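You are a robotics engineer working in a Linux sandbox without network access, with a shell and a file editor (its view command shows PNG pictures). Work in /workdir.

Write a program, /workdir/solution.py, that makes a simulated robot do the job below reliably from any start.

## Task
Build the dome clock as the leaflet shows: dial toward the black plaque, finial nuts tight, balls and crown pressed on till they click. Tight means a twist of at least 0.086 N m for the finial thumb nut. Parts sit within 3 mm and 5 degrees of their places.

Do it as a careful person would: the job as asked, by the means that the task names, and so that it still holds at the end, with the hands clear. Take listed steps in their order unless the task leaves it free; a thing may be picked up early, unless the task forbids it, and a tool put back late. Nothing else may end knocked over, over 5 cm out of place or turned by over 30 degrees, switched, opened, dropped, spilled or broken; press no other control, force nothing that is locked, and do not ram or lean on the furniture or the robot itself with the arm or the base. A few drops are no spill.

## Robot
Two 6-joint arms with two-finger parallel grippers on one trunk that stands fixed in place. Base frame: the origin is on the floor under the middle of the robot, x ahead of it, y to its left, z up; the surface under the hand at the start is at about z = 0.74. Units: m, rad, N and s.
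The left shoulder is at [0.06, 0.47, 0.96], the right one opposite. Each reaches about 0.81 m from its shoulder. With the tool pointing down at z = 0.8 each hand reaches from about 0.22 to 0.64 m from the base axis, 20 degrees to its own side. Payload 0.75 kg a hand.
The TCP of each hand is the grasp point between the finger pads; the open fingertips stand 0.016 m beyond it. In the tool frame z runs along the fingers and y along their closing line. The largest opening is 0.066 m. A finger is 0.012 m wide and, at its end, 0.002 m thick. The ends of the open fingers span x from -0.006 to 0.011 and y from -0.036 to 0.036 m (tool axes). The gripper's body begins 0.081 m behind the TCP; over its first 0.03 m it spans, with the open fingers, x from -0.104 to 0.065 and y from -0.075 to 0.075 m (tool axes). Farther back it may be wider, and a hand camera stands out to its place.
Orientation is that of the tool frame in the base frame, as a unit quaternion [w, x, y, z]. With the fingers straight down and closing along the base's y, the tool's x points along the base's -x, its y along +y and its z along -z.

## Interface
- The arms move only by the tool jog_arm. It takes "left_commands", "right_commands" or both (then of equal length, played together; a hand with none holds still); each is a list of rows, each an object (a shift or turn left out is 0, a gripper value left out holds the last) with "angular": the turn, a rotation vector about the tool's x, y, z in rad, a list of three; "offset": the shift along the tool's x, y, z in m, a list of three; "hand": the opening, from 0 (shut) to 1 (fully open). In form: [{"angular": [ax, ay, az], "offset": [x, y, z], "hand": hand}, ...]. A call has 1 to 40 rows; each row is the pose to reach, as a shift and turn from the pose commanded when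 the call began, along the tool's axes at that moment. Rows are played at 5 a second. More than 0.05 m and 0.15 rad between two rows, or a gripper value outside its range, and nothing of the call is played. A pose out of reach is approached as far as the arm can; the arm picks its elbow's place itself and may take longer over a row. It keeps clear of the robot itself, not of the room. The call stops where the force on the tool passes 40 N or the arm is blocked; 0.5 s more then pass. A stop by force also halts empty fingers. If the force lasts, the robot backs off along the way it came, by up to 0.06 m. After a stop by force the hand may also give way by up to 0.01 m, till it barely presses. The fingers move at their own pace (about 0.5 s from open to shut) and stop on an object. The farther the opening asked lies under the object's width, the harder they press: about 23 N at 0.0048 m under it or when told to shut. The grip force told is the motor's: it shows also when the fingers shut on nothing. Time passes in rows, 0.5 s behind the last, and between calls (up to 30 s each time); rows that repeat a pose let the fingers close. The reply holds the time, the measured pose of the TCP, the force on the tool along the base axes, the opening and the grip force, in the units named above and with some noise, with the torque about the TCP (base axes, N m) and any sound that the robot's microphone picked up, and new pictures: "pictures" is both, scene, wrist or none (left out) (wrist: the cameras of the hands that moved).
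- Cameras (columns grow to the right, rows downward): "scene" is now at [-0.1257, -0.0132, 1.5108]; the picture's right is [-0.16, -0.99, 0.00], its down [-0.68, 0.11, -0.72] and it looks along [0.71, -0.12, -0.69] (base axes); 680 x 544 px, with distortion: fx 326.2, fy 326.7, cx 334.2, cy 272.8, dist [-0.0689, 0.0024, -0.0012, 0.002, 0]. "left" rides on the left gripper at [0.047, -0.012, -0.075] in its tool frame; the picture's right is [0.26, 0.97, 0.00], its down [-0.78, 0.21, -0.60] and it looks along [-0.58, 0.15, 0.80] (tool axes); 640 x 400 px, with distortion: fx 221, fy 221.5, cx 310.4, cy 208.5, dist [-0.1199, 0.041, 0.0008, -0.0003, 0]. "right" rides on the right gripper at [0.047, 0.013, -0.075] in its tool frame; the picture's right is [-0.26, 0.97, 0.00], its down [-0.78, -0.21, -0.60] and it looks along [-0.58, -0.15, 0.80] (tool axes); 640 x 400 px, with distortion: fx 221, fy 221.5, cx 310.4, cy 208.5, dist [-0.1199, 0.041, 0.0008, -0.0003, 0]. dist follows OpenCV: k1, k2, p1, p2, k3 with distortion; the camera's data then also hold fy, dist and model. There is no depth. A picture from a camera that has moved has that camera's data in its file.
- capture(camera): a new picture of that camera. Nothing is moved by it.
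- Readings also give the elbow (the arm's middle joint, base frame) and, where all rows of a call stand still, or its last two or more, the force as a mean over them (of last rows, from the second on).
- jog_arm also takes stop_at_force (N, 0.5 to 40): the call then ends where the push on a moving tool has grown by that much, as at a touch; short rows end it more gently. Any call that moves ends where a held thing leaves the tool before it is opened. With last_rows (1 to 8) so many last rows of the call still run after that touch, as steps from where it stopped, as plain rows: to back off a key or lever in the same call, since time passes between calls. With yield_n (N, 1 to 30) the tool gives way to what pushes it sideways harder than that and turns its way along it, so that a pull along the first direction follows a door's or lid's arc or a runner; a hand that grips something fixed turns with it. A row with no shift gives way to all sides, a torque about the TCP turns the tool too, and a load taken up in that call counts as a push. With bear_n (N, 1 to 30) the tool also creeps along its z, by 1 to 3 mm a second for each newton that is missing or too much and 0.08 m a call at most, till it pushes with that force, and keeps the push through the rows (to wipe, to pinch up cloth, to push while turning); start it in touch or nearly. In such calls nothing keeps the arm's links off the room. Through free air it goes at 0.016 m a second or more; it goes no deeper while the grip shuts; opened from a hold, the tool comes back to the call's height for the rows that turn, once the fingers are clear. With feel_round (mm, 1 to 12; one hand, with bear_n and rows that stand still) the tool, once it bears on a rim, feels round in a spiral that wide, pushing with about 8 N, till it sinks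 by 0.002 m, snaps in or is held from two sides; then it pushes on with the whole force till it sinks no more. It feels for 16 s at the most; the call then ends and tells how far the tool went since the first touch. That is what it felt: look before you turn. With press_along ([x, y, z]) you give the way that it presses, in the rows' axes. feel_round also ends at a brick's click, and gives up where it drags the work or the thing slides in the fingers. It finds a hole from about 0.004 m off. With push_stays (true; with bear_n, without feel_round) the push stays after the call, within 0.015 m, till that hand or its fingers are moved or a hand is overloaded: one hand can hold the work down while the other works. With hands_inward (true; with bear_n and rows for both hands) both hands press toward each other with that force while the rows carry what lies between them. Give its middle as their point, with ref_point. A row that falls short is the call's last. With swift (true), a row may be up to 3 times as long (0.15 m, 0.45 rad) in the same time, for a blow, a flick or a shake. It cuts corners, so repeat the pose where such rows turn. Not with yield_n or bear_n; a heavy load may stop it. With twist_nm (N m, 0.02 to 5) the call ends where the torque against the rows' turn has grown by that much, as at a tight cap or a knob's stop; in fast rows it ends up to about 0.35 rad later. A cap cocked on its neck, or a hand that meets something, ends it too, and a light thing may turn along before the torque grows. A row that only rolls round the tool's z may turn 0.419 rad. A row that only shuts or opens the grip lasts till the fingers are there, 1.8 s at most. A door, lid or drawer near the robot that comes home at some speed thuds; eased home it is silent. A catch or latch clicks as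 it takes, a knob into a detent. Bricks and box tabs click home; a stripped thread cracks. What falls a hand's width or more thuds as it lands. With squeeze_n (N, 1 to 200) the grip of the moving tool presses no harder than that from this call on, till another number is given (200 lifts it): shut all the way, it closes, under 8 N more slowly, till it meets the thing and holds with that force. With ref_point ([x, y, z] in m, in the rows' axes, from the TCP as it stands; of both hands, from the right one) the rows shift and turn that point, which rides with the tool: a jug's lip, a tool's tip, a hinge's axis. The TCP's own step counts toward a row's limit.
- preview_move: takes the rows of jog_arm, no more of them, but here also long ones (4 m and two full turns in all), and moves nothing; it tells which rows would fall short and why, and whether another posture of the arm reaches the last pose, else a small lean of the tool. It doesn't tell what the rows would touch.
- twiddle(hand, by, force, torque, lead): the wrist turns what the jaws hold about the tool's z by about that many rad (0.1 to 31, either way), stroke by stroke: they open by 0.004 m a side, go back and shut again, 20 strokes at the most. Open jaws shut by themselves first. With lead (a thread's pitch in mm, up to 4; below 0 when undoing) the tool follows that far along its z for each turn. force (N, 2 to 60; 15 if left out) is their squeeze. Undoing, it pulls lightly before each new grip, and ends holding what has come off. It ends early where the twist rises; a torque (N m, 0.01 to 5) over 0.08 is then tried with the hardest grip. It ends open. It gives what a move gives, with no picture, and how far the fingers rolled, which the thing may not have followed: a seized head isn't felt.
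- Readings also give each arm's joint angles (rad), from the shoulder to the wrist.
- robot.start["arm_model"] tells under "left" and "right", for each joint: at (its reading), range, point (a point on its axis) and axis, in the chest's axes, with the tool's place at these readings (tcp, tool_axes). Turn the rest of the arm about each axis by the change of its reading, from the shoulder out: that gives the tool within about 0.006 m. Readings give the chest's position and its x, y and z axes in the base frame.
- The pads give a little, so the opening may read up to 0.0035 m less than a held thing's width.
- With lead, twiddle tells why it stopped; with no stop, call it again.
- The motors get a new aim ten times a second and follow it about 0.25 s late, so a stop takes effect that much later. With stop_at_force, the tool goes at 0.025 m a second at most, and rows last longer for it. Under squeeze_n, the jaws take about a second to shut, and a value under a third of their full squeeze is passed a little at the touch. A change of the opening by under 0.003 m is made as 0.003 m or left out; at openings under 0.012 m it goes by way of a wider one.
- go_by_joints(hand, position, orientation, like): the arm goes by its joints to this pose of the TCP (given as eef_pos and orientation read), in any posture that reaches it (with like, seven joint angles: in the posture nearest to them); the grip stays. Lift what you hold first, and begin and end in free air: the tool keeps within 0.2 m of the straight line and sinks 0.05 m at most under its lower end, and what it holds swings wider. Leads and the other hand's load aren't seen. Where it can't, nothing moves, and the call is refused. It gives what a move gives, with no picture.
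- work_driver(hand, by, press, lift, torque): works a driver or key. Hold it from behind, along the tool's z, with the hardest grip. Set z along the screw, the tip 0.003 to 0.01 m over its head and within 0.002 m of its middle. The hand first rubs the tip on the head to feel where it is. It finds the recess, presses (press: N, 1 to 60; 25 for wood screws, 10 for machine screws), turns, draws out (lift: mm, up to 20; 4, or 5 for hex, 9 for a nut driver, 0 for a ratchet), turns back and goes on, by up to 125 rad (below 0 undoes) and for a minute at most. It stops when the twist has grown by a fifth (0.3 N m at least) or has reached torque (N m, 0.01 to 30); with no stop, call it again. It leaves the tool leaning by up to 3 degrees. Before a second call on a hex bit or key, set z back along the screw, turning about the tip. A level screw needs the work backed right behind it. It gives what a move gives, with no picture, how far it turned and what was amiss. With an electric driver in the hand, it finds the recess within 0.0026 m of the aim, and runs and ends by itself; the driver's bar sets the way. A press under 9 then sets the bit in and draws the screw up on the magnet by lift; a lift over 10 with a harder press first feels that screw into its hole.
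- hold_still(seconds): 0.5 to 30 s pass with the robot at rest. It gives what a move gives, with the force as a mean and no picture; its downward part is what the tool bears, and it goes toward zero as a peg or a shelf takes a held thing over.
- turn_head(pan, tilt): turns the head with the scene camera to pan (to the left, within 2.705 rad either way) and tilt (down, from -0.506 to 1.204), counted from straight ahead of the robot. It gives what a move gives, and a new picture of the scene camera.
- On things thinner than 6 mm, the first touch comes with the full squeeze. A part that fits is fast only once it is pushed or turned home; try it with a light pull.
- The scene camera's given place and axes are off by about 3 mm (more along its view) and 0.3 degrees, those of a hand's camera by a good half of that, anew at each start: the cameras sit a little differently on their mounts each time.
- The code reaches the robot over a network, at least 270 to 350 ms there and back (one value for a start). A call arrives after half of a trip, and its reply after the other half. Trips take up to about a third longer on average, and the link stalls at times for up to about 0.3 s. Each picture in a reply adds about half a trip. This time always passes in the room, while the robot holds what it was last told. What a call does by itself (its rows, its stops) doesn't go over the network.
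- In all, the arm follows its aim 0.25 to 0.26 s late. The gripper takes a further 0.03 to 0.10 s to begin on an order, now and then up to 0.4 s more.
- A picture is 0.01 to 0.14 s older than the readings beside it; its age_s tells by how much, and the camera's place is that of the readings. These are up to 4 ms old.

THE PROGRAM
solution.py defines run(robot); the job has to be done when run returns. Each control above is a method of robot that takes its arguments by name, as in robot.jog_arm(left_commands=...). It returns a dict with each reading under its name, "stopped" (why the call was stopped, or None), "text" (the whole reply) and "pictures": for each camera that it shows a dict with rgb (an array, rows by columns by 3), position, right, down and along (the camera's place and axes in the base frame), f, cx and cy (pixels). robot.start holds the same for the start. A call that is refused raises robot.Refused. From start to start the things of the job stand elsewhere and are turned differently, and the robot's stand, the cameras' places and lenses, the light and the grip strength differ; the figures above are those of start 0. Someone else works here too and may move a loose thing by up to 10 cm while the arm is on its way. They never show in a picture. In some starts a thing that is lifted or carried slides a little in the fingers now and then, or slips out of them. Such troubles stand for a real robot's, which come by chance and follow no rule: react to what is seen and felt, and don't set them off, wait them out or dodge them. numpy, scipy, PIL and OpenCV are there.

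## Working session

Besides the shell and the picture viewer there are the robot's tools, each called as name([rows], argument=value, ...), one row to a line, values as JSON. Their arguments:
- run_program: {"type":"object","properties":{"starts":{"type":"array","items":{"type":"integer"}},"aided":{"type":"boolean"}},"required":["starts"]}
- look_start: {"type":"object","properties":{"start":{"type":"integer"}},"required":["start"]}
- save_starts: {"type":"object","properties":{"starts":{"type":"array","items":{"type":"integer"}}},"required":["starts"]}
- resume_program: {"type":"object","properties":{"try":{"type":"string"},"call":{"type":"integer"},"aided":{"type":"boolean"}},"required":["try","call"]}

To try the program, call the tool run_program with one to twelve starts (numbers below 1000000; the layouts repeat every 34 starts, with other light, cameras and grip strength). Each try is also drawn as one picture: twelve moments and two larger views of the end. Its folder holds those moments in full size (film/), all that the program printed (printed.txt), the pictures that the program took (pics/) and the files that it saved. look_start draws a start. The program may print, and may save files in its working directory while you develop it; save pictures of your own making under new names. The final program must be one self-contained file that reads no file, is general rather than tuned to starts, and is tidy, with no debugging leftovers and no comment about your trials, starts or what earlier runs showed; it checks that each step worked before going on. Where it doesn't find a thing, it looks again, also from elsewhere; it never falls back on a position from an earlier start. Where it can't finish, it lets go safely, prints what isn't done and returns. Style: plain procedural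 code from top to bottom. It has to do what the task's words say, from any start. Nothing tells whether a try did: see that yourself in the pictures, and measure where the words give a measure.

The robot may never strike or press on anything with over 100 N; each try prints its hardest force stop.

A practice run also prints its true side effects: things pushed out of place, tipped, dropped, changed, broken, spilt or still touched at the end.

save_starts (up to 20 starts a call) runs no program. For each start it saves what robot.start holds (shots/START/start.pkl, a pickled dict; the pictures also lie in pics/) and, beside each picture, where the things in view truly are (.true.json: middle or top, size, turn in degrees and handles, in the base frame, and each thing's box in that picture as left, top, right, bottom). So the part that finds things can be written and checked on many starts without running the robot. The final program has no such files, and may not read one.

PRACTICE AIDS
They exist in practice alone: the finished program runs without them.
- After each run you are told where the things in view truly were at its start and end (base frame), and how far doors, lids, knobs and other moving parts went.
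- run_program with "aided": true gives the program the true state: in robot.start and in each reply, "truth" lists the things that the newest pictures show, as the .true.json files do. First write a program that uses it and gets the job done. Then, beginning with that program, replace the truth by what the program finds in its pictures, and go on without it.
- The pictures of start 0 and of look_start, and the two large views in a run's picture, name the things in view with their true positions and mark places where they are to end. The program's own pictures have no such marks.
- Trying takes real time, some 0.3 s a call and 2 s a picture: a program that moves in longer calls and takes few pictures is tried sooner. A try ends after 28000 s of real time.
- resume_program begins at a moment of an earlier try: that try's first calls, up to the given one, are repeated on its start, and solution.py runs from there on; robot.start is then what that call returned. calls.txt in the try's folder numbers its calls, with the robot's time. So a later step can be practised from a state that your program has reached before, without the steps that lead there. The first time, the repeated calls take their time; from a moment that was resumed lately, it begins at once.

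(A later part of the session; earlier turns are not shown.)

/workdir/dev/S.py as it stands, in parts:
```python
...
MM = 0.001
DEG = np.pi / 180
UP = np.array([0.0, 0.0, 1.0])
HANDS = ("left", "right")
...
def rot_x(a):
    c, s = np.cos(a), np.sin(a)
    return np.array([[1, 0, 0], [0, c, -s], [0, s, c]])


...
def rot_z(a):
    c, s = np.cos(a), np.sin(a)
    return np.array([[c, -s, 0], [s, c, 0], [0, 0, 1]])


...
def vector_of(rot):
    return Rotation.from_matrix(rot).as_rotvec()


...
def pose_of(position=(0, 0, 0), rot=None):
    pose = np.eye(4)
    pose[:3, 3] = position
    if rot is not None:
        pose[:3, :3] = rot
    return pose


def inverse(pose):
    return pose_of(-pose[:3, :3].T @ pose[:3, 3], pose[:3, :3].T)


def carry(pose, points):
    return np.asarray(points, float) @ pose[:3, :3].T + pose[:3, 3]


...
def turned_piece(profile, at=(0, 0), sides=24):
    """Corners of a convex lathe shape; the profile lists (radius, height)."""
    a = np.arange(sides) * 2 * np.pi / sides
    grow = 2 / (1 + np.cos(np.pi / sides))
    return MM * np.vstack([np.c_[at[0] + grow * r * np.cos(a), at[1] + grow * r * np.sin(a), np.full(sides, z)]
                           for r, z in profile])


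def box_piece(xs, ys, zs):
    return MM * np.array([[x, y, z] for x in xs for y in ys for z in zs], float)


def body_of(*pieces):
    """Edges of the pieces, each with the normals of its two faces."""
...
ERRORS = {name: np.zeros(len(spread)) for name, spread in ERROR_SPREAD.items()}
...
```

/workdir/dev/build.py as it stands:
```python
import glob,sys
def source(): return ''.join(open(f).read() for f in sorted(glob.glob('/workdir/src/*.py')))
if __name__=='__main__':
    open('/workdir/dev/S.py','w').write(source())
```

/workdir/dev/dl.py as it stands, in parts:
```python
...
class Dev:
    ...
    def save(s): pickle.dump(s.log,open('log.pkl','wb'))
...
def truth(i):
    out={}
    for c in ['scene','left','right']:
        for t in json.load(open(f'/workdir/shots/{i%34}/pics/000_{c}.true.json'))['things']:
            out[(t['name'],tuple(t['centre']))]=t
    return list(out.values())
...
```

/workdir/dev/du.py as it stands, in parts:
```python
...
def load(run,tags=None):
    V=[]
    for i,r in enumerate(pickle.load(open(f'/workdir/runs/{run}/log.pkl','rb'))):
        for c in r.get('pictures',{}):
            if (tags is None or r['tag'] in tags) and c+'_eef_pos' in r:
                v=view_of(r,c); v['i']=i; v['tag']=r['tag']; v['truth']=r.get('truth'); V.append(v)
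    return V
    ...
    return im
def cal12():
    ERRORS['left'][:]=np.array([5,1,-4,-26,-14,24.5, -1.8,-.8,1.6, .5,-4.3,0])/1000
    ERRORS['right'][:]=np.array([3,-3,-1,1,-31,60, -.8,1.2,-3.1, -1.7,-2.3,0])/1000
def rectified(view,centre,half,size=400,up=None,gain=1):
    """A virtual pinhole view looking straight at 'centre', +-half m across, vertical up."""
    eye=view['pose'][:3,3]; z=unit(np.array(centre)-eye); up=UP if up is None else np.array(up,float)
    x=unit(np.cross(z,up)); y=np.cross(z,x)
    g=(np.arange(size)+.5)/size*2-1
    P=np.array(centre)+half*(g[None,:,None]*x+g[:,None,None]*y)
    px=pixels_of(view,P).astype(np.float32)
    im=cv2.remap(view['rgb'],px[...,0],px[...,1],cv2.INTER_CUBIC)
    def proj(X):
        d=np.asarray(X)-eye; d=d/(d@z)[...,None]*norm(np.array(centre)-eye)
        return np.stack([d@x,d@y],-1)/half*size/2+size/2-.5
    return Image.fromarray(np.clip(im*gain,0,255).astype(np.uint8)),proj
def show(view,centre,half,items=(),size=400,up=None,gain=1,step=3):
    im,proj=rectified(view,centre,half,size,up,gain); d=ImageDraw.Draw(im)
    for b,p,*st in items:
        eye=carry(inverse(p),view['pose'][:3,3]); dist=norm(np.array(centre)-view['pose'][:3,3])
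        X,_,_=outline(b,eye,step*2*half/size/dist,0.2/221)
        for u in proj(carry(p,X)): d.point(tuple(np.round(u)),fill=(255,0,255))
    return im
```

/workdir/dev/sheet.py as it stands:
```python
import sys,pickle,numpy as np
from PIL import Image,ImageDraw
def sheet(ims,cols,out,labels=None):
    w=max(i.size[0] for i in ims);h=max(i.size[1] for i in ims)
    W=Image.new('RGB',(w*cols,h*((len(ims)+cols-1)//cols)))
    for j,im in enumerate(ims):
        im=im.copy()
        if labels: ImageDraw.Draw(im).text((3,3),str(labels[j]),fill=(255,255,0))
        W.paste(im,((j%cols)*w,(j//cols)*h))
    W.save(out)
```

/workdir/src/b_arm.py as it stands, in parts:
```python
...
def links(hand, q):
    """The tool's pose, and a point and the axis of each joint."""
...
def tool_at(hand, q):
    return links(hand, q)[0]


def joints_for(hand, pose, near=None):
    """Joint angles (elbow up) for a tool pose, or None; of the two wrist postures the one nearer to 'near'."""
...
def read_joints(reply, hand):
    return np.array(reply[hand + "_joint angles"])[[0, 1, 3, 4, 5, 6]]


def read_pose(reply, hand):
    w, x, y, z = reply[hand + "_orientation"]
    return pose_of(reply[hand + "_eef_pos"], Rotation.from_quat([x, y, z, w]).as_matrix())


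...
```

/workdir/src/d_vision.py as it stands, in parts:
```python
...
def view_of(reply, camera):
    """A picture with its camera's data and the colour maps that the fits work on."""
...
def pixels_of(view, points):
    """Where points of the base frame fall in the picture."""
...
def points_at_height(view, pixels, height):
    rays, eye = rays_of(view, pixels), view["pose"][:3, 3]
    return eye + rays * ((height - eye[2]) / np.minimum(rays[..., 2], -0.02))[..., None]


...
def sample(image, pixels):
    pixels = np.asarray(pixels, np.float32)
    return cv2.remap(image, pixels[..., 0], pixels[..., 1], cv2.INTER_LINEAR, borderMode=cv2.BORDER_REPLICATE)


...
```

run_program(starts=[12])

```text
start 12: the program ran to its end; ended at 154 s after 143 calls; force stops 0; side effects: none; picture: runs/008_start12/film.png
truly, at the start (base frame, m): clock base middle [0.392, 0.031, 0.796], turned 172.0 degrees; pendulum middle [0.521, 0.209, 0.772], turned 101.0 degrees; clock pillar middle [0.387, 0.372, 0.783], turned -98.0 degrees; clock pillar middle [0.38, 0.317, 0.783], turned -98.0 degrees; clock platform middle [0.44, 0.33, 0.766], turned -98.0 degrees; clock movement middle [0.478, -0.171, 0.776], turned 145.0 degrees; glass dome middle [0.633, -0.269, 0.851], turned -78.0 degrees; pendulum ball middle [0.43, 0.474, 0.749], turned 40.0 degrees; pendulum ball middle [0.258, 0.04, 0.749], turned -6.0 degrees; pendulum ball middle [0.346, 0.463, 0.749], turned 121.0 degrees; pendulum ball middle [0.566, 0.276, 0.749], turned -46.0 degrees; finial thumb nut middle [0.537, -0.074, 0.748], turned 97.0 degrees; finial thumb nut middle [0.493, -0.102, 0.748], turned 136.0 degrees; clock crown middle [0.237, -0.023, 0.748], turned 57.0 degrees; clock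 parts board middle [0.376, 0.288, 0.751], turned -98.0 degrees; crown block middle [0.31, -0.24, 0.749], turned -90.0 degrees
truly, at the end (base frame, m): clock base middle [0.392, 0.031, 0.796], turned 172.0 degrees; pendulum middle [0.521, 0.209, 0.772], turned 101.0 degrees; clock pillar middle [0.387, 0.372, 0.783], turned -98.0 degrees; clock pillar middle [0.38, 0.317, 0.783], turned -98.0 degrees; clock platform middle [0.44, 0.33, 0.766], turned -98.0 degrees; clock movement middle [0.478, -0.171, 0.776], turned 145.0 degrees; glass dome middle [0.633, -0.269, 0.851], turned -78.0 degrees; pendulum ball middle [0.43, 0.474, 0.749], turned 40.0 degrees; pendulum ball middle [0.258, 0.04, 0.749], turned -6.0 degrees; pendulum ball middle [0.346, 0.463, 0.749], turned 121.0 degrees; pendulum ball middle [0.566, 0.276, 0.749], turned -46.0 degrees; finial thumb nut middle [0.537, -0.074, 0.748], turned 97.0 degrees; finial thumb nut middle [0.493, -0.102, 0.748], turned 136.0 degrees; clock crown middle [0.237, -0.023, 0.748], turned 57.0 degrees; crown block middle [0.31, -0.24, 0.749], turned -90.0 degrees; clock parts board middle [0.376, 0.288, 0.751], turned -98.0 degrees
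```

```bash
cd /workdir; cat > tmp/p1.py <<'E'
import sys; sys.path.insert(0,'/workdir/dev')
from du import *
L=pickle.load(open('runs/008_start12/log.pkl','rb'))[2:]
C=np.array([joints_for('left',pose_of(*r['cmd']['left'])) for r in L]); A=np.array([read_joints(r,'left') for r in L])
C=(C-C[0])*1e3; A=(A-A[0])*1e3
im=Image.new('RGB',(1300,900),'white'); d=ImageDraw.Draw(im)
for j in range(6):
    y=75+150*j; d.line([(0,y),(1300,y)],fill='gray'); d.text((0,y-70),'q%d'%(j+1),fill='black')
    d.line([(9*i,y-2*c) for i,c in enumerate(C[:,j])],fill='blue'); d.line([(9*i,y-2*c) for i,c in enumerate(A[:,j])],fill='red',width=2)
im.save('tmp/a.png')
E
python3 tmp/p1.py
```

```text
(no output)
```

View /workdir/tmp/a.png

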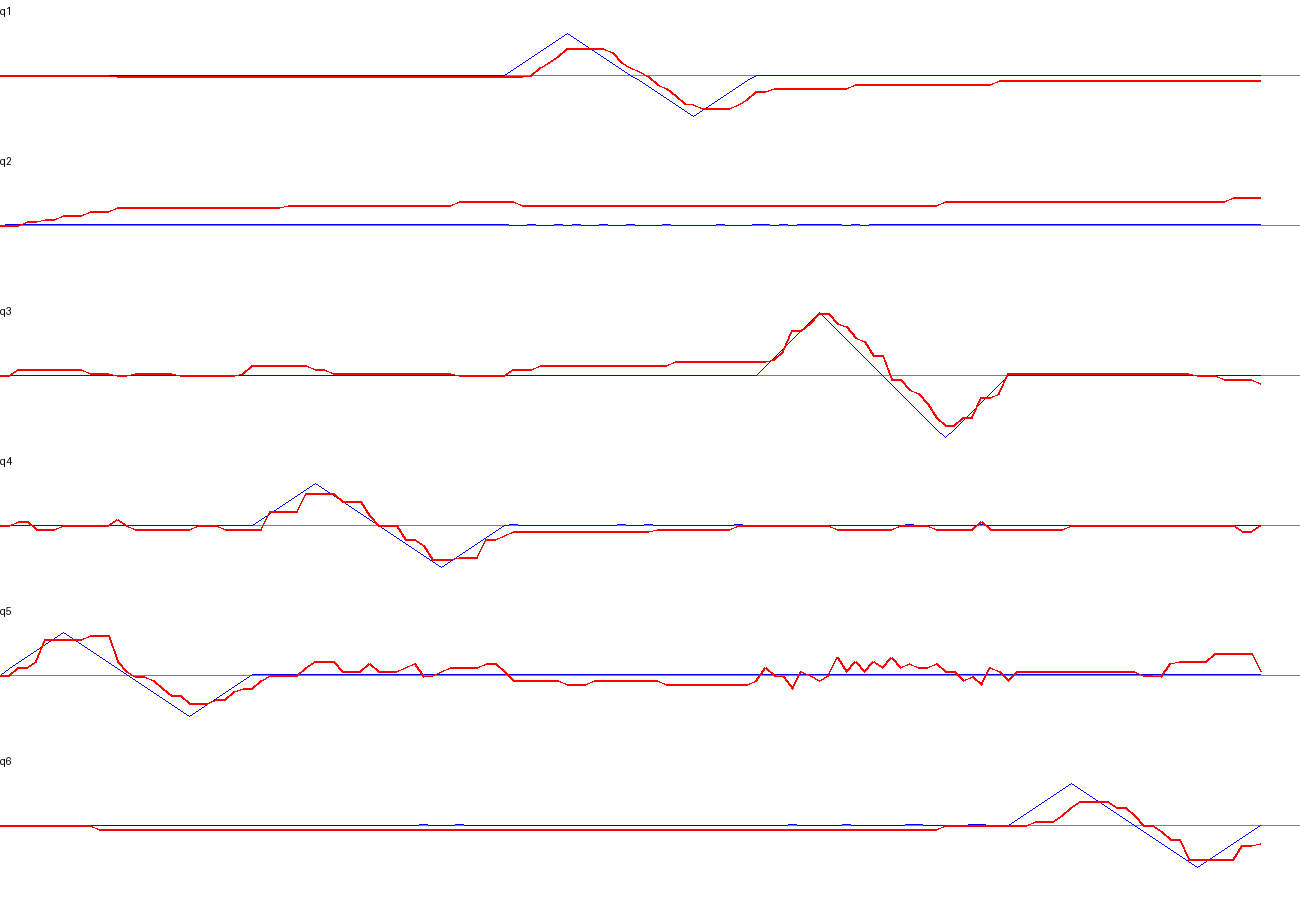

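```bash
cd /workdir; cat > tmp/p1.py <<'E'
import sys; sys.path.insert(0,'/workdir/dev')
from du import *
L=pickle.load(open('runs/008_start12/log.pkl','rb'))[2:]
A=np.array([read_joints(r,'left') for r in L])
for j in range(6): print(j,np.unique(A[:,j]*1e3).round(0).astype(int)[:24])
L5=pickle.load(open('runs/005_start12/log.pkl','rb'))
A=np.array([read_joints(r,h) for r in L5 for h in ['left']])[:38]
for j in range(6): print(j,[ (round(s*1e3,3),round(abs(np.exp(2j*np.pi*A[:,j]/s).mean()),2),round(np.angle(np.exp(2j*np.pi*A[:,j]/s).mean())/2/np.pi,2)) for s in (2*np.pi/4096,)])
for r in L[28:56]: print(r['left_eef_pos'],r['left_joint angles'],np.round((tool_at('left',read_joints(r,'left'))[:3,3]-r['left_eef_pos'])*1e3,2),r['chest position'],r['chest axes'][0])
E
python3 tmp/p1.py
```

```text
0 [1084 1086 1087 1089 1091 1093 1094 1096 1098 1100 1101 1103 1105 1107 1110 1112 1114]
1 [679 681 682 684 686 688 689 691 693]
2 [1075 1079 1086 1089 1091 1093 1096 1098 1100 1101 1103 1105 1107 1108 1110 1112 1117 1119 1122 1124 1126 1131]
3 [-17 -16 -10  -7  -5  -3  -2   0   2   3   5   7  12  16]
4 [1361 1363 1365 1367 1368 1370 1372 1374 1375 1377 1379 1381 1382 1384 1386 1393 1395]
5 [-52 -45 -44 -42 -38 -37 -35 -33 -30 -26 -23]Traceback (most recent call last):
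  File "/workdir/tmp/p1.py", line 7, in <module>
    A=np.array([read_joints(r,h) for r in L5 for h in ['left']])[:38]
                ~~~~~~~~~~~^^^^^
  File "/workdir/dev/S.py", line 223, in read_joints
    return np.array(reply[hand + "_joint angles"])[[0, 1, 3, 4, 5, 6]]
                    ~~~~~^^^^^^^^^^^^^^^^^^^^^^^^
KeyError: 'left_joint angles'
```

```bash
cd /workdir; sed -i '/^L5=/,/^for j in range(6): print(j,\[/d' tmp/p1.py; python3 tmp/p1.py | tail -28 | cut -c1-170; python3 -c "
import pickle
L=pickle.load(open('runs/006_start12/log.pkl','rb'))
r=L[47]; print({k:v for k,v in r['pictures']['left'].items() if k!='rgb'}); print(r['left_eef_pos'])"
```

```text
[0.2983, 0.0021, 0.8878] [1.1, 0.688, 0.0, 1.105, -0.002, 1.368, -0.037] [ 0.46 -0.33 -0.22] [-0.0001, 0.0001, 0.9601] [1.0, 0.0, 0.0]
[0.2982, 0.0029, 0.8879] [1.1, 0.688, 0.0, 1.105, -0.002, 1.372, -0.037] [ 0.19 -0.42 -0.3 ] [-0.0001, 0.0001, 0.9601] [1.0, 0.0, 0.0]
[0.2965, 0.0028, 0.8878] [1.1, 0.688, 0.0, 1.105, 0.007, 1.375, -0.037] [ 0.05 -0.59 -0.18] [-0.0001, 0.0001, 0.9601] [1.0, 0.0, 0.0]
[0.2966, 0.0028, 0.8879] [1.1, 0.688, 0.0, 1.105, 0.007, 1.375, -0.037] [-0.05 -0.59 -0.28] [-0.0001, 0.0001, 0.9601] [1.0, 0.0, 0.0]
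[0.2966, 0.0027, 0.8879] [1.1, 0.689, 0.0, 1.105, 0.007, 1.375, -0.037] [-0.08 -0.42 -0.81] [-0.0001, 0.0001, 0.9601] [1.0, 0.0, 0.0]
[0.2966, 0.0027, 0.8879] [1.1, 0.689, 0.0, 1.105, 0.007, 1.375, -0.037] [-0.08 -0.42 -0.81] [-0.0001, 0.0001, 0.9601] [1.0, 0.0, 0.0]
[0.2947, 0.0024, 0.888] [1.1, 0.689, 0.0, 1.105, 0.016, 1.379, -0.037] [-0.12 -0.22 -0.86] [-0.0001, 0.0001, 0.9601] [1.0, 0.0, 0.0]
[0.2945, 0.0027, 0.8884] [1.1, 0.689, 0.0, 1.103, 0.016, 1.382, -0.037] [ 0.05 -0.46 -0.67] [-0.0001, 0.0001, 0.9601] [1.0, 0.0, 0.0]
[0.2946, 0.0025, 0.8885] [1.1, 0.689, 0.0, 1.103, 0.016, 1.382, -0.037] [-0.05 -0.26 -0.77] [-0.0001, 0.0001, 0.9601] [1.0, 0.0, 0.0]
[0.2946, 0.0024, 0.8885] [1.1, 0.689, 0.0, 1.101, 0.016, 1.382, -0.037] [ 0.19 -0.63 -0.2 ] [-0.0001, 0.0001, 0.9601] [1.0, 0.0, 0.0]
[0.2959, 0.0019, 0.8884] [1.1, 0.689, 0.0, 1.101, 0.012, 1.377, -0.037] [ 0.04 -0.66 -0.14] [-0.0001, 0.0001, 0.9601] [1.0, 0.0, 0.0]
[0.2959, 0.0019, 0.8884] [1.1, 0.689, 0.0, 1.101, 0.012, 1.377, -0.037] [ 0.04 -0.66 -0.14] [-0.0001, 0.0001, 0.9601] [1.0, 0.0, 0.0]
[0.296, 0.0019, 0.8883] [1.1, 0.689, 0.0, 1.101, 0.012, 1.377, -0.037] [-0.06 -0.66 -0.04] [-0.0001, 0.0001, 0.9601] [1.0, 0.0, 0.0]
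[0.2966, 0.0031, 0.8882] [1.1, 0.689, 0.0, 1.101, 0.005, 1.381, -0.037] [ 0.2  -0.52  0.07] [-0.0001, 0.0001, 0.9601] [1.0, 0.0, 0.0]
[0.2979, 0.0027, 0.8884] [1.1, 0.689, 0.0, 1.101, 0.0, 1.377, -0.037] [ 0.14 -0.39 -0.15] [-0.0001, 0.0001, 0.9601] [1.0, 0.0, 0.0]
[0.298, 0.0027, 0.8883] [1.1, 0.689, 0.0, 1.101, 0.0, 1.377, -0.037] [ 0.04 -0.39 -0.05] [-0.0001, 0.0001, 0.9601] [1.0, 0.0, 0.0]
[0.2981, 0.0027, 0.8883] [1.1, 0.689, 0.0, 1.101, 0.0, 1.377, -0.037] [-0.06 -0.39 -0.05] [-0.0001, 0.0001, 0.9601] [1.0, 0.0, 0.0]
[0.2992, 0.0039, 0.8883] [1.1, 0.689, 0.0, 1.101, -0.007, 1.379, -0.037] [-0.12 -0.61 -0.04] [-0.0001, 0.0001, 0.9601] [1.0, 0.0, 0.0]
[0.2991, 0.0041, 0.8883] [1.1, 0.689, 0.0, 1.101, -0.007, 1.381, -0.037] [-0.2  -0.46 -0.03] [-0.0001, 0.0001, 0.9601] [1.0, 0.0, 0.0]
[0.3002, 0.0031, 0.8882] [1.1, 0.689, 0.0, 1.101, -0.01, 1.374, -0.037] [-0.14 -0.44  0.04] [-0.0001, 0.0001, 0.9601] [1.0, 0.0, 0.0]
[0.3013, 0.0041, 0.8883] [1.1, 0.689, 0.0, 1.101, -0.017, 1.375, -0.037] [-0.1  -0.64 -0.03] [-0.0001, 0.0001, 0.9601] [1.0, 0.0, 0.0]
[0.3012, 0.0044, 0.8883] [1.1, 0.689, 0.0, 1.101, -0.017, 1.377, -0.037] [-0.18 -0.58 -0.02] [-0.0001, 0.0001, 0.9601] [1.0, 0.0, 0.0]
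[0.3012, 0.0045, 0.8884] [1.1, 0.689, 0.0, 1.101, -0.017, 1.379, -0.037] [-0.36 -0.33 -0.11] [-0.0001, 0.0001, 0.9601] [1.0, 0.0, 0.0]
[0.301, 0.0044, 0.8884] [1.1, 0.691, 0.0, 1.1, -0.016, 1.379, -0.037] [-0.29 -0.42 -0.88] [-0.0001, 0.0001, 0.9601] [1.0, 0.0, 0.0]
[0.301, 0.0044, 0.8884] [1.1, 0.691, 0.0, 1.1, -0.016, 1.379, -0.037] [-0.29 -0.42 -0.88] [-0.0001, 0.0001, 0.9601] [1.0, 0.0, 0.0]
[0.301, 0.0044, 0.8884] [1.1, 0.691, 0.0, 1.1, -0.016, 1.379, -0.037] [-0.29 -0.42 -0.88] [-0.0001, 0.0001, 0.9601] [1.0, 0.0, 0.0]
[0.2992, 0.0038, 0.8883] [1.1, 0.691, 0.0, 1.1, -0.007, 1.381, -0.037] [-0.24 -0.26 -0.79] [-0.0001, 0.0001, 0.9601] [1.0, 0.0, 0.0]
[0.2992, 0.0038, 0.8883] [1.1, 0.691, 0.0, 1.1, -0.007, 1.381, -0.037] [-0.24 -0.26 -0.79] [-0.0001, 0.0001, 0.9601] [1.0, 0.0, 0.0]
{'position': array([0.2367, 0.1606, 0.8378]), 'right': array([0.6548, 0.7559, 0.0045]), 'down': array([ 0.5969, -0.5207,  0.6104]), 'along': array([ 0.4637, -0.397 , -0.7921]), 'f': 221.0, 'cx': 310.4, 'cy': 208.5, 'fy': 221.5, 'dist': array([-0.1199,  0.041 ,  0.0008, -0.0003,  0.    ]), 'model': 'radial', 'age_s': 0.094}
[0.2744, 0.1286, 0.7641]
```

```bash
cd /workdir
cat > tmp/p2.py <<'E'
import sys; sys.path.insert(0,'/workdir/dev')
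from du import *
ims=[]
from collections import defaultdict
D=defaultdict(list)
for s in range(34):
    T=truth(s); im=Image.new('RGB',(264,150),'white'); d=ImageDraw.Draw(im)
    f=lambda x,y:(132-y*200,150-(x-.08)*200)
    def circ(x,y,r,**k): d.ellipse([*f(x+r,y+r),*f(x-r,y-r)],**k)
    for sy in (.47,-.47): circ(.06,sy,.55,outline=(200,200,255))
    for t in T:
        x,y,_=t['centre']; n=t['name']; D[n].append((np.hypot(x-.06,y-.47),np.hypot(x-.06,y+.47),x,y))
        if n in('clock parts board','crown block','leaflet','clock movement','clock platform'):
            R=rot_z(t['yaw']*DEG)[:2,:2]; d.polygon([f(*(R@[a*t['size'][0]/2,b*t['size'][1]/2]+[x,y])) for a,b in((1,1),(1,-1),(-1,-1),(-1,1))],outline='brown' if 'mov' not in n else 'red')
        else: circ(x,y,max(t['size'][0]/2,.011),outline={'clock base':'orange','glass dome':'gray','pendulum':'green'}.get(n),fill={'pendulum ball':'blue','finial thumb nut':'black','clock crown':'magenta','clock pillar':'brown'}.get(n))
    d.rectangle([0,0,263,149],outline='gray'); d.text((2,2),str(s),fill='black'); ims.append(im)
sheet(ims,6,'tmp/a.png')
for n,v in D.items():
    v=np.array(v); m=v[:,:2].min(1); print(n,len(v),'left nearer',(v[:,0]<v[:,1]).mean().round(2),'dist',np.percentile(m,[0,50,80,100]),'x',v[:,2].min(),v[:,2].max(),'y',v[:,3].min(),v[:,3].max())
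E
python3 tmp/p2.py
```

```text
clock base 34 left nearer 0.53 dist [0.51 0.59 0.63 0.69] x 0.318 0.615 y -0.096 0.181
pendulum 34 left nearer 0.94 dist [0.24 0.45 0.55 0.72] x 0.238 0.64 y -0.042 0.641
clock pillar 68 left nearer 1.0 dist [0.31 0.4  0.45 0.49] x 0.353 0.519 y 0.202 0.519
clock platform 34 left nearer 1.0 dist [0.37 0.46 0.5  0.54] x 0.412 0.567 y 0.24 0.475
clock movement 34 left nearer 0.26 dist [0.27 0.5  0.56 0.68] x 0.267 0.673 y -0.365 0.247
glass dome 34 left nearer 0.0 dist [0.28 0.5  0.58 0.68] x 0.317 0.658 y -0.46 -0.136
pendulum ball 136 left nearer 0.93 dist [0.18 0.45 0.55 0.67] x 0.23 0.712 y -0.11 0.604
finial thumb nut 68 left nearer 0.34 dist [0.22 0.47 0.55 0.64] x 0.218 0.645 y -0.401 0.25
clock crown 34 left nearer 0.18 dist [0.23 0.45 0.58 0.7 ] x 0.21 0.633 y -0.435 0.189
clock parts board 34 left nearer 1.0 dist [0.31 0.42 0.47 0.52] x 0.352 0.514 y 0.174 0.436
crown block 34 left nearer 0.0 dist [0.28 0.37 0.41 0.45] x 0.26 0.41 y -0.34 -0.14
```

View /workdir/tmp/a.png

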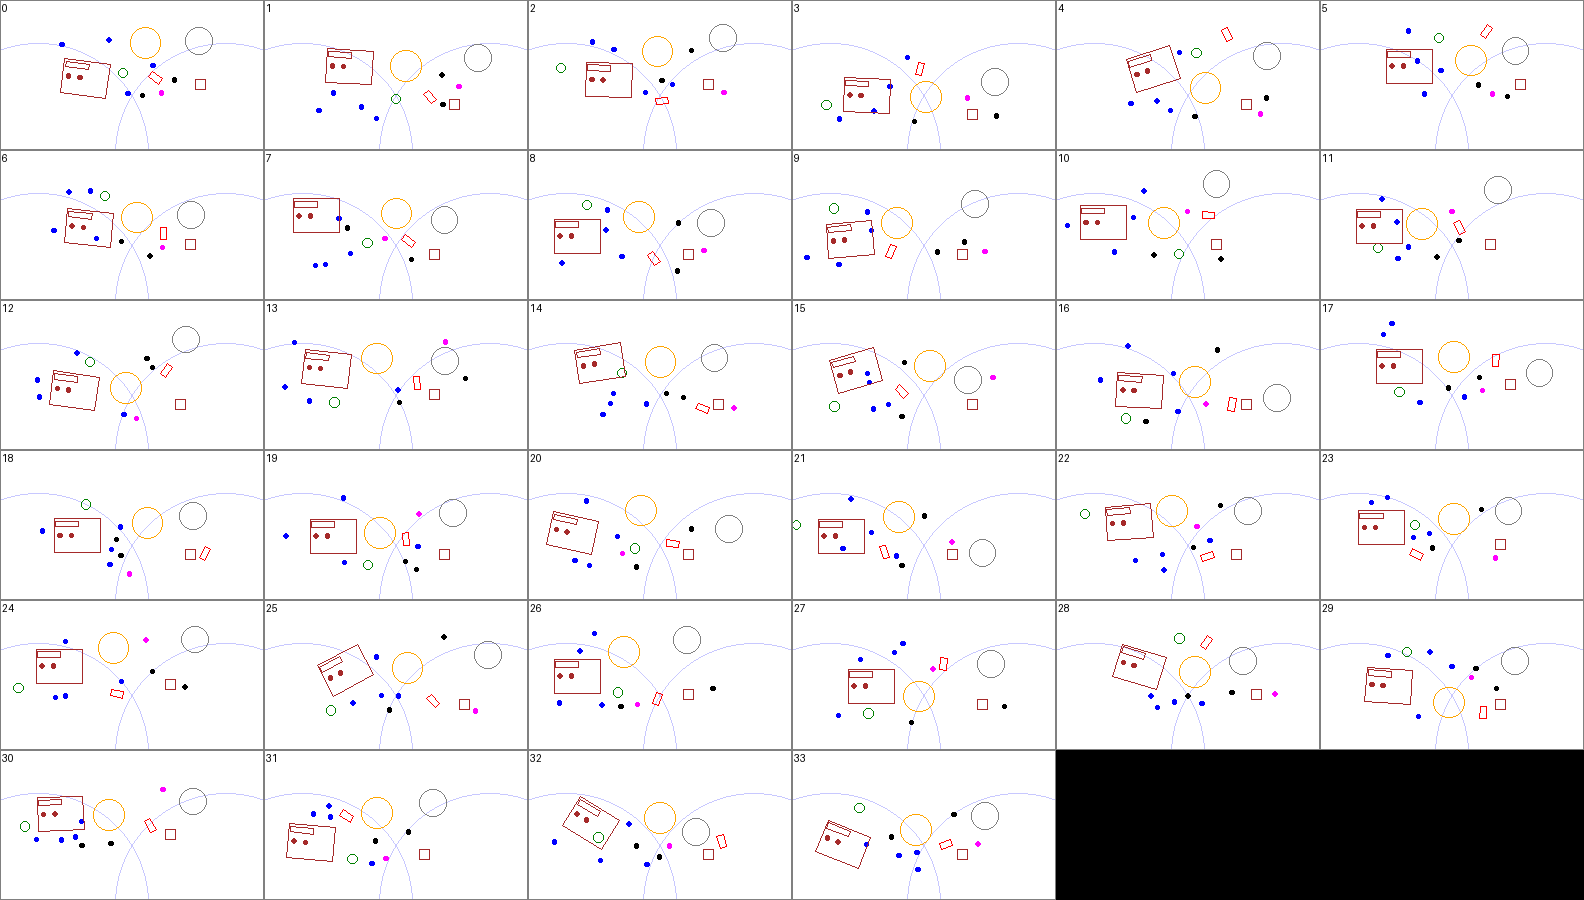

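```bash
cd /workdir; cat > tmp/p3.py <<'E'
import sys; sys.path.insert(0,'/workdir/dev')
from du import *
rows=[]
for run in ('005_start12','005_start46','004_start12','006_start12','007_start1'):
    L=pickle.load(open(f'runs/{run}/log.pkl','rb')); prev={}
    for r in L:
        for h in HANDS:
            if h+'_joint angles' not in r: continue
            q=read_joints(r,h); qc=joints_for(h,pose_of(*r['cmd'][h]),q)
            if qc is None or r['stopped'] or r['tag'] in('press',): prev.pop(h,None); continue
            if h in prev and abs(q-prev[h]).max()>.02 and abs(qc-q)[:3].max()<.07 and (run[:3]!='004' or h=='left'): rows.append((h=='right',int(run[:3]),*q,*(qc-q),*(q-prev[h])))
            prev[h]=q
A=np.array(rows); q=A[:,2:8]; lag=A[:,8:14]*1e3; mv=A[:,14:20]; print(len(A))
def arms(h,q):
    t,P,Ax=links(h,q); pts=[P[2],P[3],t[:3,3]-.1*t[:3,2]]
    return np.array([[Ax[j]@np.cross(p-P[j],-UP) for p in pts] for j in range(6)])
T=np.array([arms(HANDS[int(a[0])],x) for a,x in zip(A,q)])
from scipy.optimize import least_squares
for j in range(6):
    k=abs(mv[:,j])>.04; s=np.sign(mv[k,j])
    tau={0:0*T[k,0,0],1:.45*T[k,1,0]+.3*T[k,1,1]+.6*T[k,1,2],2:.3*T[k,2,1]+.6*T[k,2,2]}.get(j,.6*T[k,j,2])
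    X=np.c_[np.ones(k.sum()),tau,s,s*abs(tau)]
    for name,m in (('all',np.ones(k.sum(),bool)),('L',A[k,0]==0),('R',A[k,0]==1)):
        c=least_squares(lambda c:np.r_[X[m]@c-lag[k,j][m],c*1e-3],np.zeros(4),loss='soft_l1').x; e=X[m]@c-lag[k,j][m]
        print('q%d'%(j+1),name,m.sum(),c.round(1),'mad',round(np.median(abs(e))*1.48,1),'rms',round(e.std(),1),'tau',np.percentile(tau,[5,95]))
E
python3 tmp/p3.py
```

```text
228
q1 all 161 [0.  0.  4.4 0. ] mad 3.3 rms 3.3 tau [0. 0.]
q1 L 86 [-0.3  0.   3.8  0. ] mad 3.3 rms 3.4 tau [0. 0.]
q1 R 75 [0.6 0.  5.  0. ] mad 2.7 rms 3.2 tau [0. 0.]
q2 all 186 [  8.1 -29.9   5.7   8.9] mad 5.8 rms 7.9 tau [0.23 0.6 ]
q2 L 99 [ 10.9 -41.8   8.7   2.6] mad 3.9 rms 7.9 tau [0.23 0.6 ]
q2 R 87 [ 12.8 -35.4   5.   11.9] mad 4.1 rms 7.2 tau [0.23 0.6 ]
q3 all 192 [ -9.1  28.3  24.4 -69.5] mad 6.5 rms 9.0 tau [0.21 0.28]
q3 L 101 [-13.   53.   26.7 -77. ] mad 4.6 rms 9.6 tau [0.21 0.28]
q3 R 91 [-19.9  57.2  21.7 -57.3] mad 5.2 rms 7.0 tau [0.21 0.28]
q4 all 27 [ -1.1 568.7   0.9 -19.8] mad 7.5 rms 6.5 tau [-0.01  0.02]
q4 L 15 [   0.5  743.2    2.5 -289.5] mad 2.8 rms 4.8 tau [-0.01  0.02]
q4 R 12 [ -1.8 -40.2  -2.5 547.7] mad 4.4 rms 5.4 tau [-0.01  0.02]
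q5 all 188 [  1.1 -62.8   1.2 100.3] mad 4.8 rms 6.7 tau [-0.    0.03]
q5 L 109 [ -0.1 -38.8   1.3 122.7] mad 4.5 rms 7.3 tau [-0.    0.03]
q5 R 79 [   3.6 -160.5   -0.2   91.9] mad 4.8 rms 4.8 tau [-0.    0.03]
q6 all 179 [0.9 0.  7.  0. ] mad 4.8 rms 5.0 tau [-0.  0.]
q6 L 93 [-0.8  0.   5.8  0. ] mad 4.9 rms 5.4 tau [-0.  0.]
q6 R 86 [2.  0.  7.7 0. ] mad 3.4 rms 3.8 tau [-0.  0.]
```

```bash
cd /workdir; cat > tmp/p4.py <<'E'
import sys; sys.path.insert(0,'/workdir/dev')
from du import *
R=[]
for s in range(34):
    r=pickle.load(open(f'shots/{s}/start.pkl','rb')); p=r['pictures']['left']
    M=inverse(read_pose(r,'left'))@pose_of(p['position'],np.array([p['right'],p['down'],p['along']]).T)
    R.append(np.r_[M[:3,3]*1e3,vector_of(M[:3,:3])*1e3,p['f'],p['cx'],p['cy'],p['dist'][0]*100,r['pictures']['scene']['f'],np.array(r['pictures']['scene']['position'])*1e3,(tool_at('left',read_joints(r,'left'))[:3,3]-r['left_eef_pos'])*1e3])
R=np.array(R); print(R.min(0)); print(R.max(0))
L=pickle.load(open('runs/005_start12/log.pkl','rb'))
for r in L:
    if 'left_joint angles' not in r: print(r.keys(),r['text']); break
r=pickle.load(open('shots/0/start.pkl','rb')); v=view_of(r,'scene')
print(points_at_height(v,[[330,420],[200,428],[450,414]],.83),points_at_height(v,[[55,407],[200,390],[400,382],[530,368],[540,335],[480,205]],.74))
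print(r['arm_model']['left'].keys())
E
python3 tmp/p4.py
```

```text
[  46.29  -13.35  -74.92 -546.74 -420.88 1261.74  221.    310.4   208.5   -11.99  316.9  -142.7   -20.6  1487.6    -0.39   -0.94   -0.95]
[  47.87  -11.7   -74.22 -541.71 -416.77 1265.71  221.    310.4   208.5   -11.99  394.4  -123.     17.2  1514.4     0.84    0.48    0.27]
dict_keys(['stopped', 'text', 'taken', 'truth', 'pictures', 'tag', 'cmd']) taken
[[ 0.14 -0.05  0.83]
 [ 0.16  0.22  0.83]
 [ 0.11 -0.3   0.83]] [[ 0.3   0.63  0.74]
 [ 0.3   0.26  0.74]
 [ 0.24 -0.24  0.74]
 [ 0.22 -0.6   0.74]
 [ 0.31 -0.69  0.74]
 [ 0.99 -0.85  0.74]]
dict_keys(['at', 'range', 'point', 'axis', 'slides', 'tcp', 'tool_axes'])
```

```bash
cd /workdir; cat > tmp/p4.py <<'E'
import sys; sys.path.insert(0,'/workdir/dev')
from du import *
ims=[]
for s in range(34):
    r=pickle.load(open(f'shots/{s}/start.pkl','rb')); v=view_of(r,'scene')
    X,Y=np.meshgrid(.88-np.arange(152)/200,.66-np.arange(264)/200,indexing='ij')
    px=pixels_of(v,np.stack([X,Y,0*X+.74],-1)); im=Image.fromarray(np.clip(sample(v['rgb'],px)*1.3,0,255).astype(np.uint8)); d=ImageDraw.Draw(im)
    f=lambda x,y:((.66-y)*200,(.88-x)*200)
    for sy in (.47,-.47): d.ellipse([*f(.06+.58,sy+.58),*f(.06-.58,sy-.58)],outline=(200,200,255))
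    d.line([f(.3,.66),f(.3,-.66)],fill='red'); d.text((2,2),str(s),fill='yellow'); ims.append(im)
sheet(ims,6,'tmp/a.png')
E
python3 tmp/p4.py
```

```text
(no output)
```

View /workdir/tmp/a.png

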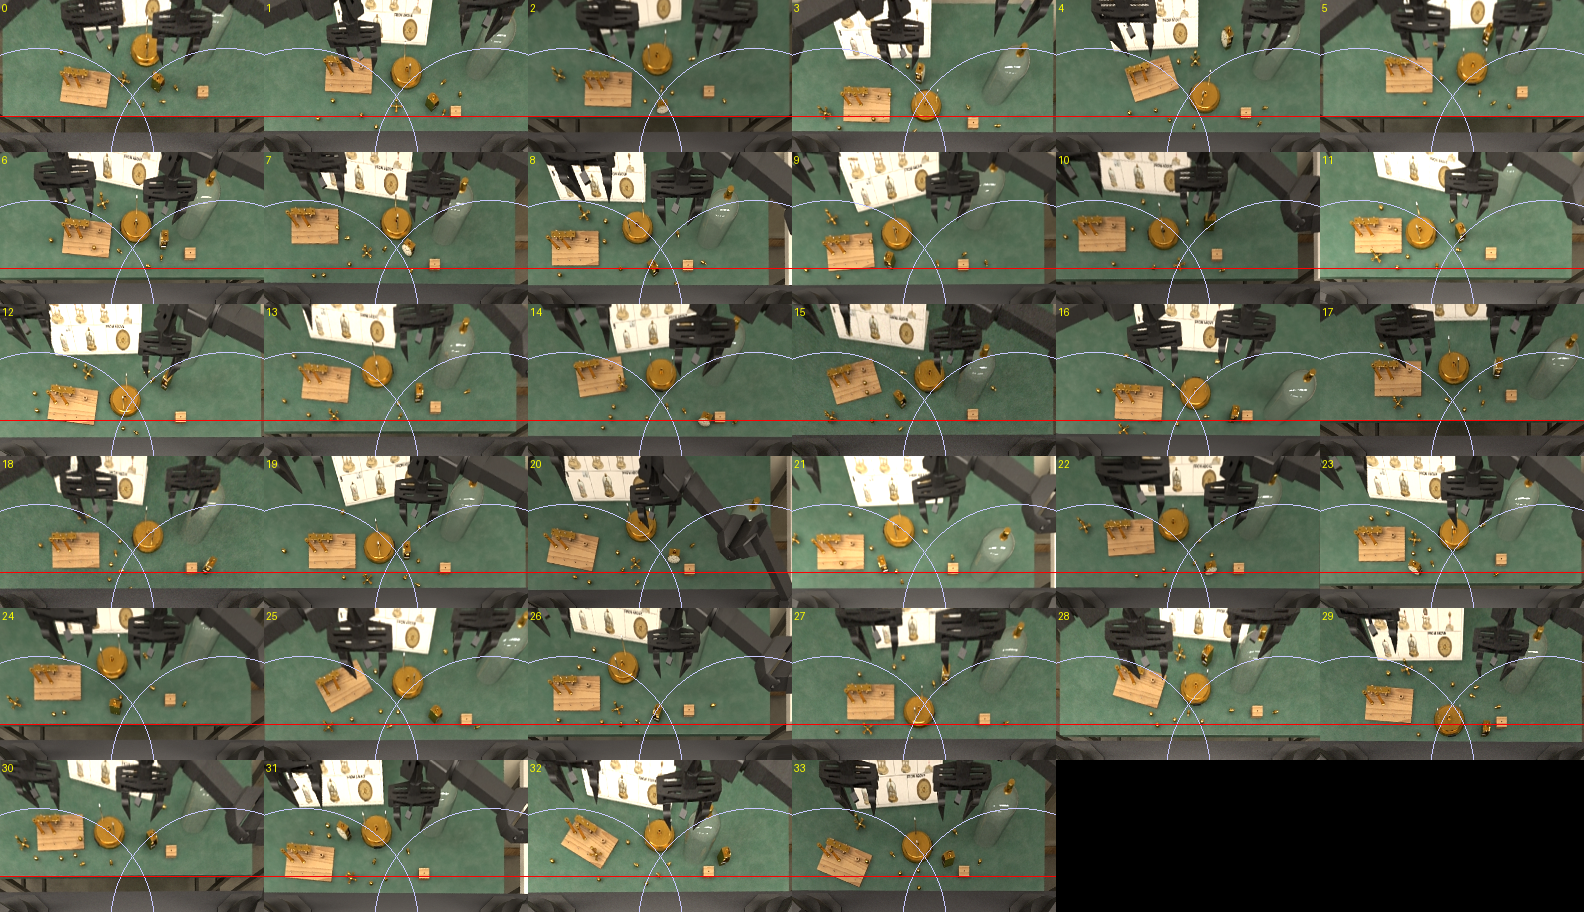

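```bash
cd /workdir
cat > src/c_parts.py <<'E'


# ---------------------------------------------------------------- the parts (origin: the middle of the underside)

ROD = 49.0
ROD_TOP = 113.0
DECK = 27.0
PIN_CIRCLE = 25.0


def finger_pieces(side):
    tip = [[x, side * y, 16] for x in (0, 9.5) for y in (-0.5, 2.5)]
    root = [[x, side * y, z] for x, z in ((-22, -56), (15, -42)) for y in (6, 27)]
    bulge = [[x, side * y, z] for x, z in ((16, -38), (28, -47), (28, -57), (22, -62), (-20, -62)) for y in (6.5, 27.5)]
    return [MM * np.array(tip + root, float), MM * np.array(bulge, float),
            box_piece((-14, 19), (side * 7, side * 27), (-82, -58))]


def pendulum_pieces():
    pieces = [turned_piece([(3.6, 0), (3.6, 14)], sides=12), turned_piece([(8, 14), (8, 19), (3.2, 22.5)], sides=16),
              turned_piece([(3.1, 22), (3.1, 46)], sides=12), turned_piece([(5.5, 46), (5.5, 64)], sides=16)]
    arm = [box_piece((0, PIN_CIRCLE), (-3.3, 3.3), (14.3, 17.3)), turned_piece([(6, 14), (6, 17.3)], (PIN_CIRCLE, 0), 16),
           turned_piece([(1.9, 17), (1.9, 24)], (PIN_CIRCLE, 0), 8)]
    return pieces + [piece @ rot_z((45 + 90 * k) * DEG).T for k in range(4) for piece in arm]


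def pair_of_pins(radius, low, high, spacing):
    return [turned_piece([(radius, low), (radius, high)], (side * spacing, 0), 12) for side in (-1, 1)]


def kind_of(features, hidden=(), turns=0, top=None):
    """A kind of thing: the bodies whose edges show (with their colour), further solid pieces, and its symmetry."""
    pieces = [piece for body, _ in features for piece in body] + list(hidden)
    return {"features": [(body_of(*body), stuff) for body, stuff in features], "solid": body_of(*pieces), "turns": turns}


DISC = [turned_piece([(77, 0), (77, 12.5), (72, 19.5)], sides=64), turned_piece([(62, 19), (62, 25), (60, DECK)], sides=64)]
PLAQUE = box_piece((-20, 20), (-79, -74), (2, 14))
DIAL = turned_piece([(31, 14), (31, 18.4)], sides=48) @ rot_x(90 * DEG).T + [0, 0, 35.5 * MM]
KINDS = {
    "base": kind_of([(DISC, "brass"), (pair_of_pins(2, ROD_TOP - 14, ROD_TOP, ROD), "pale")],
                    [PLAQUE, turned_piece([(7.2, DECK), (7.2, 39)])] + pair_of_pins(2, DECK, ROD_TOP, ROD), turns=1),
    "pendulum": kind_of([(pendulum_pieces(), "brass")], turns=4),
    "ball": kind_of([([turned_piece([(10.3 * np.cos(a), 8.4 + 10.3 * np.sin(a)) for a in np.linspace(-0.95, 1.45, 12)])],
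                      "brass")]),
    "pillar": kind_of([([turned_piece([(6.7, 0), (6.7, 70)]), turned_piece([(8.5, 0), (8.5, 4.5)]),
                         turned_piece([(8.5, 65.5), (8.5, 70)])], "brass")]),
    "platform": kind_of([([box_piece((-58, 58), (-14.3, 14.3), (0, 3))], "brass"), (pair_of_pins(2.5, 3, 13, 14), "pale")],
                        turns=2),
    "nut": kind_of([([turned_piece([(8, 0), (8, 13.5), (4, 16.3)]),
                      turned_piece([(4, 16.3), (5.2, 19.3), (5.2, 20.6), (1, 28)], sides=16)], "brass")]),
    "movement": kind_of([([box_piece((-24, 24), (-14, 14), (0, 60.5)), DIAL, turned_piece([(7.2, 60), (7.2, 72)])], "brass")],
                        turns=1),
    "crown": kind_of([([turned_piece([(2.5, 0), (2.5, 9)], sides=12), turned_piece([(5.6, 8.6), (5.6, 9.6), (3.8, 11.4)], sides=16),
                        turned_piece([(3.8, 11.4), (8.4, 15.3), (8.4, 24.7), (2.3, 26.8)]),
                        turned_piece([(2.3, 26.8), (2.9, 30.5), (0.4, 34)], sides=12)], "brass")]),
    "dome": kind_of([([turned_piece([(12, 209), (12, 220), (10, 222)]), turned_piece([(6.5, 201), (6.5, 209)]),
                       turned_piece([(14, 198), (14, 199.5), (7, 203)])], "brass")],
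                    [turned_piece([(67, 0)] + [(67 * np.cos(a), 132 + 67 * np.sin(a)) for a in np.linspace(0, 1.4, 7)])]),
    "board": kind_of([([box_piece((-115, 115), (-85, 85), (0, 8))], "wood")], turns=1),
    "block": kind_of([([box_piece((-25, 25), (-25, 25), (0, 18.6))], "wood")], turns=4),
}
FINGER = {side: body_of(*finger_pieces(side)) for side in (-1, 1)}
E
cat > tmp/v1.py <<'E'
import sys; sys.path.insert(0,'/workdir/dev')
from du import *
cal12()
V={v['i']:v for v in load('004_start12')}
W={v['i']:v for v in load('006_start12')}
B=pose_of([.392,.030,.74],rot_z(172*DEG))
ims=[show(V[i],[.392,.031,.77],.03,[(body_of(turned_piece([(7.2, DECK), (7.2, 39)])),B)],size=330,gain=1.2,step=2) for i in (6,7)]
ims+=[show(V[i],carry(B,[0,-.077,.008]),.035,[(body_of(PLAQUE),B)],size=330,gain=1.6,step=2) for i in (6,4)]
# board from above
bp=pose_of([.376,.288,.74],rot_z(-98*DEG))
v=V[26]
for z in (.008,.022):
    Y,X=np.meshgrid(.099-np.arange(330)*.0006,-.132+np.arange(440)*.0006,indexing='ij')
    im=Image.fromarray(np.clip(sample(v['rgb'],pixels_of(v,carry(bp,np.stack([X,Y,0*X+z],-1)))),0,255).astype(np.uint8)); d=ImageDraw.Draw(im)
    for x in range(-120,121,20):
        for y in range(-80,81,20): u=((x+132)/.6,(99-y)/.6); d.ellipse([u[0]-1,u[1]-1,u[0]+1,u[1]+1],fill='blue' if x*y else 'red')
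    ims.append(im)
sheet([ims[k] for k in (0,1,4,2,3,5)],3,'tmp/a.png')
for s in range(0,34,3):
    T=truth(s); b=[t for t in T if t['name']=='clock parts board'][0]; P=inverse(pose_of(b['centre'],rot_z(b['yaw']*DEG)))
    print(s,[(t['name'][6:10],(carry(P,t['centre'])[:2]*1e3).round(),round(t['yaw']-b['yaw'])) for t in T if t['name'] in('clock pillar','clock platform')],[(t['centre'],t['size'],t['yaw'],t['tilt']) for t in T if t['name']=='leaflet'])
E
python3 - <<'E'
s=open('dev/du.py').read(); a=s.index('def cal12'); b=s.index('def rectified')
s=s[:a]+'''def cal12():
    for h,e in (('left',[7.9,-1.0,3.3,-25.5,-19.0,24.9, -2.9,-1.7,.5, 5.3,-1.1, -1.6,-.4,.6,-1.3,-2.9,1.0]),('right',[1.5,-14.9,1.5,-1.1,-32.7,61.2, -6.4,-.2,-.6, -3.7,10.4, -.6,-.2,-1.2,.5,-3.3,.4])): ERRORS[h][:]=np.array(e)/1000
'''+s[b:]
open('dev/du.py','w').write(s)
E
python3 tmp/v1.py
```

```text
0 [('pill', array([-85.,   0.]), 0), ('pill', array([-28.,   0.]), 0), ('plat', array([-50.,  58.]), 0)] []
3 [('pill', array([-85.,   0.]), 0), ('pill', array([-29.,  -0.]), 0), ('plat', array([-50.,  58.]), 0)] []
6 [('pill', array([-85.,   0.]), 0), ('pill', array([-29.,  -0.]), 0), ('plat', array([-50.,  58.]), 0)] []
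9 [('pill', array([-84.,  -1.]), 0), ('pill', array([-29.,  -0.]), 0), ('plat', array([-49.,  58.]), 0)] []
12 [('pill', array([-85.,  -1.]), 0), ('pill', array([-29.,  -0.]), 0), ('plat', array([-50.,  58.]), 0)] []
15 [('pill', array([-85.,  -0.]), 0), ('pill', array([-29.,   0.]), 0), ('plat', array([-50.,  58.]), 0)] []
18 [('pill', array([-85.,  -1.]), 0), ('pill', array([-29.,   0.]), 0), ('plat', array([-51.,  57.]), 0)] []
21 [('pill', array([-85.,   0.]), 0), ('pill', array([-29.,   0.]), 0), ('plat', array([-50.,  58.]), 0)] []
24 [('pill', array([-85.,   0.]), 0), ('pill', array([-29.,   0.]), 0), ('plat', array([-50.,  58.]), 0)] []
27 [('pill', array([-85.,   0.]), 0), ('pill', array([-29.,   0.]), 0), ('plat', array([-50.,  58.]), 0)] []
30 [('pill', array([-85.,  -0.]), 0), ('pill', array([-29.,   0.]), 0), ('plat', array([-50.,  58.]), 0)] []
33 [('pill', array([-85.,   1.]), 0), ('pill', array([-29.,   1.]), 0), ('plat', array([-50.,  59.]), 0)] []
```

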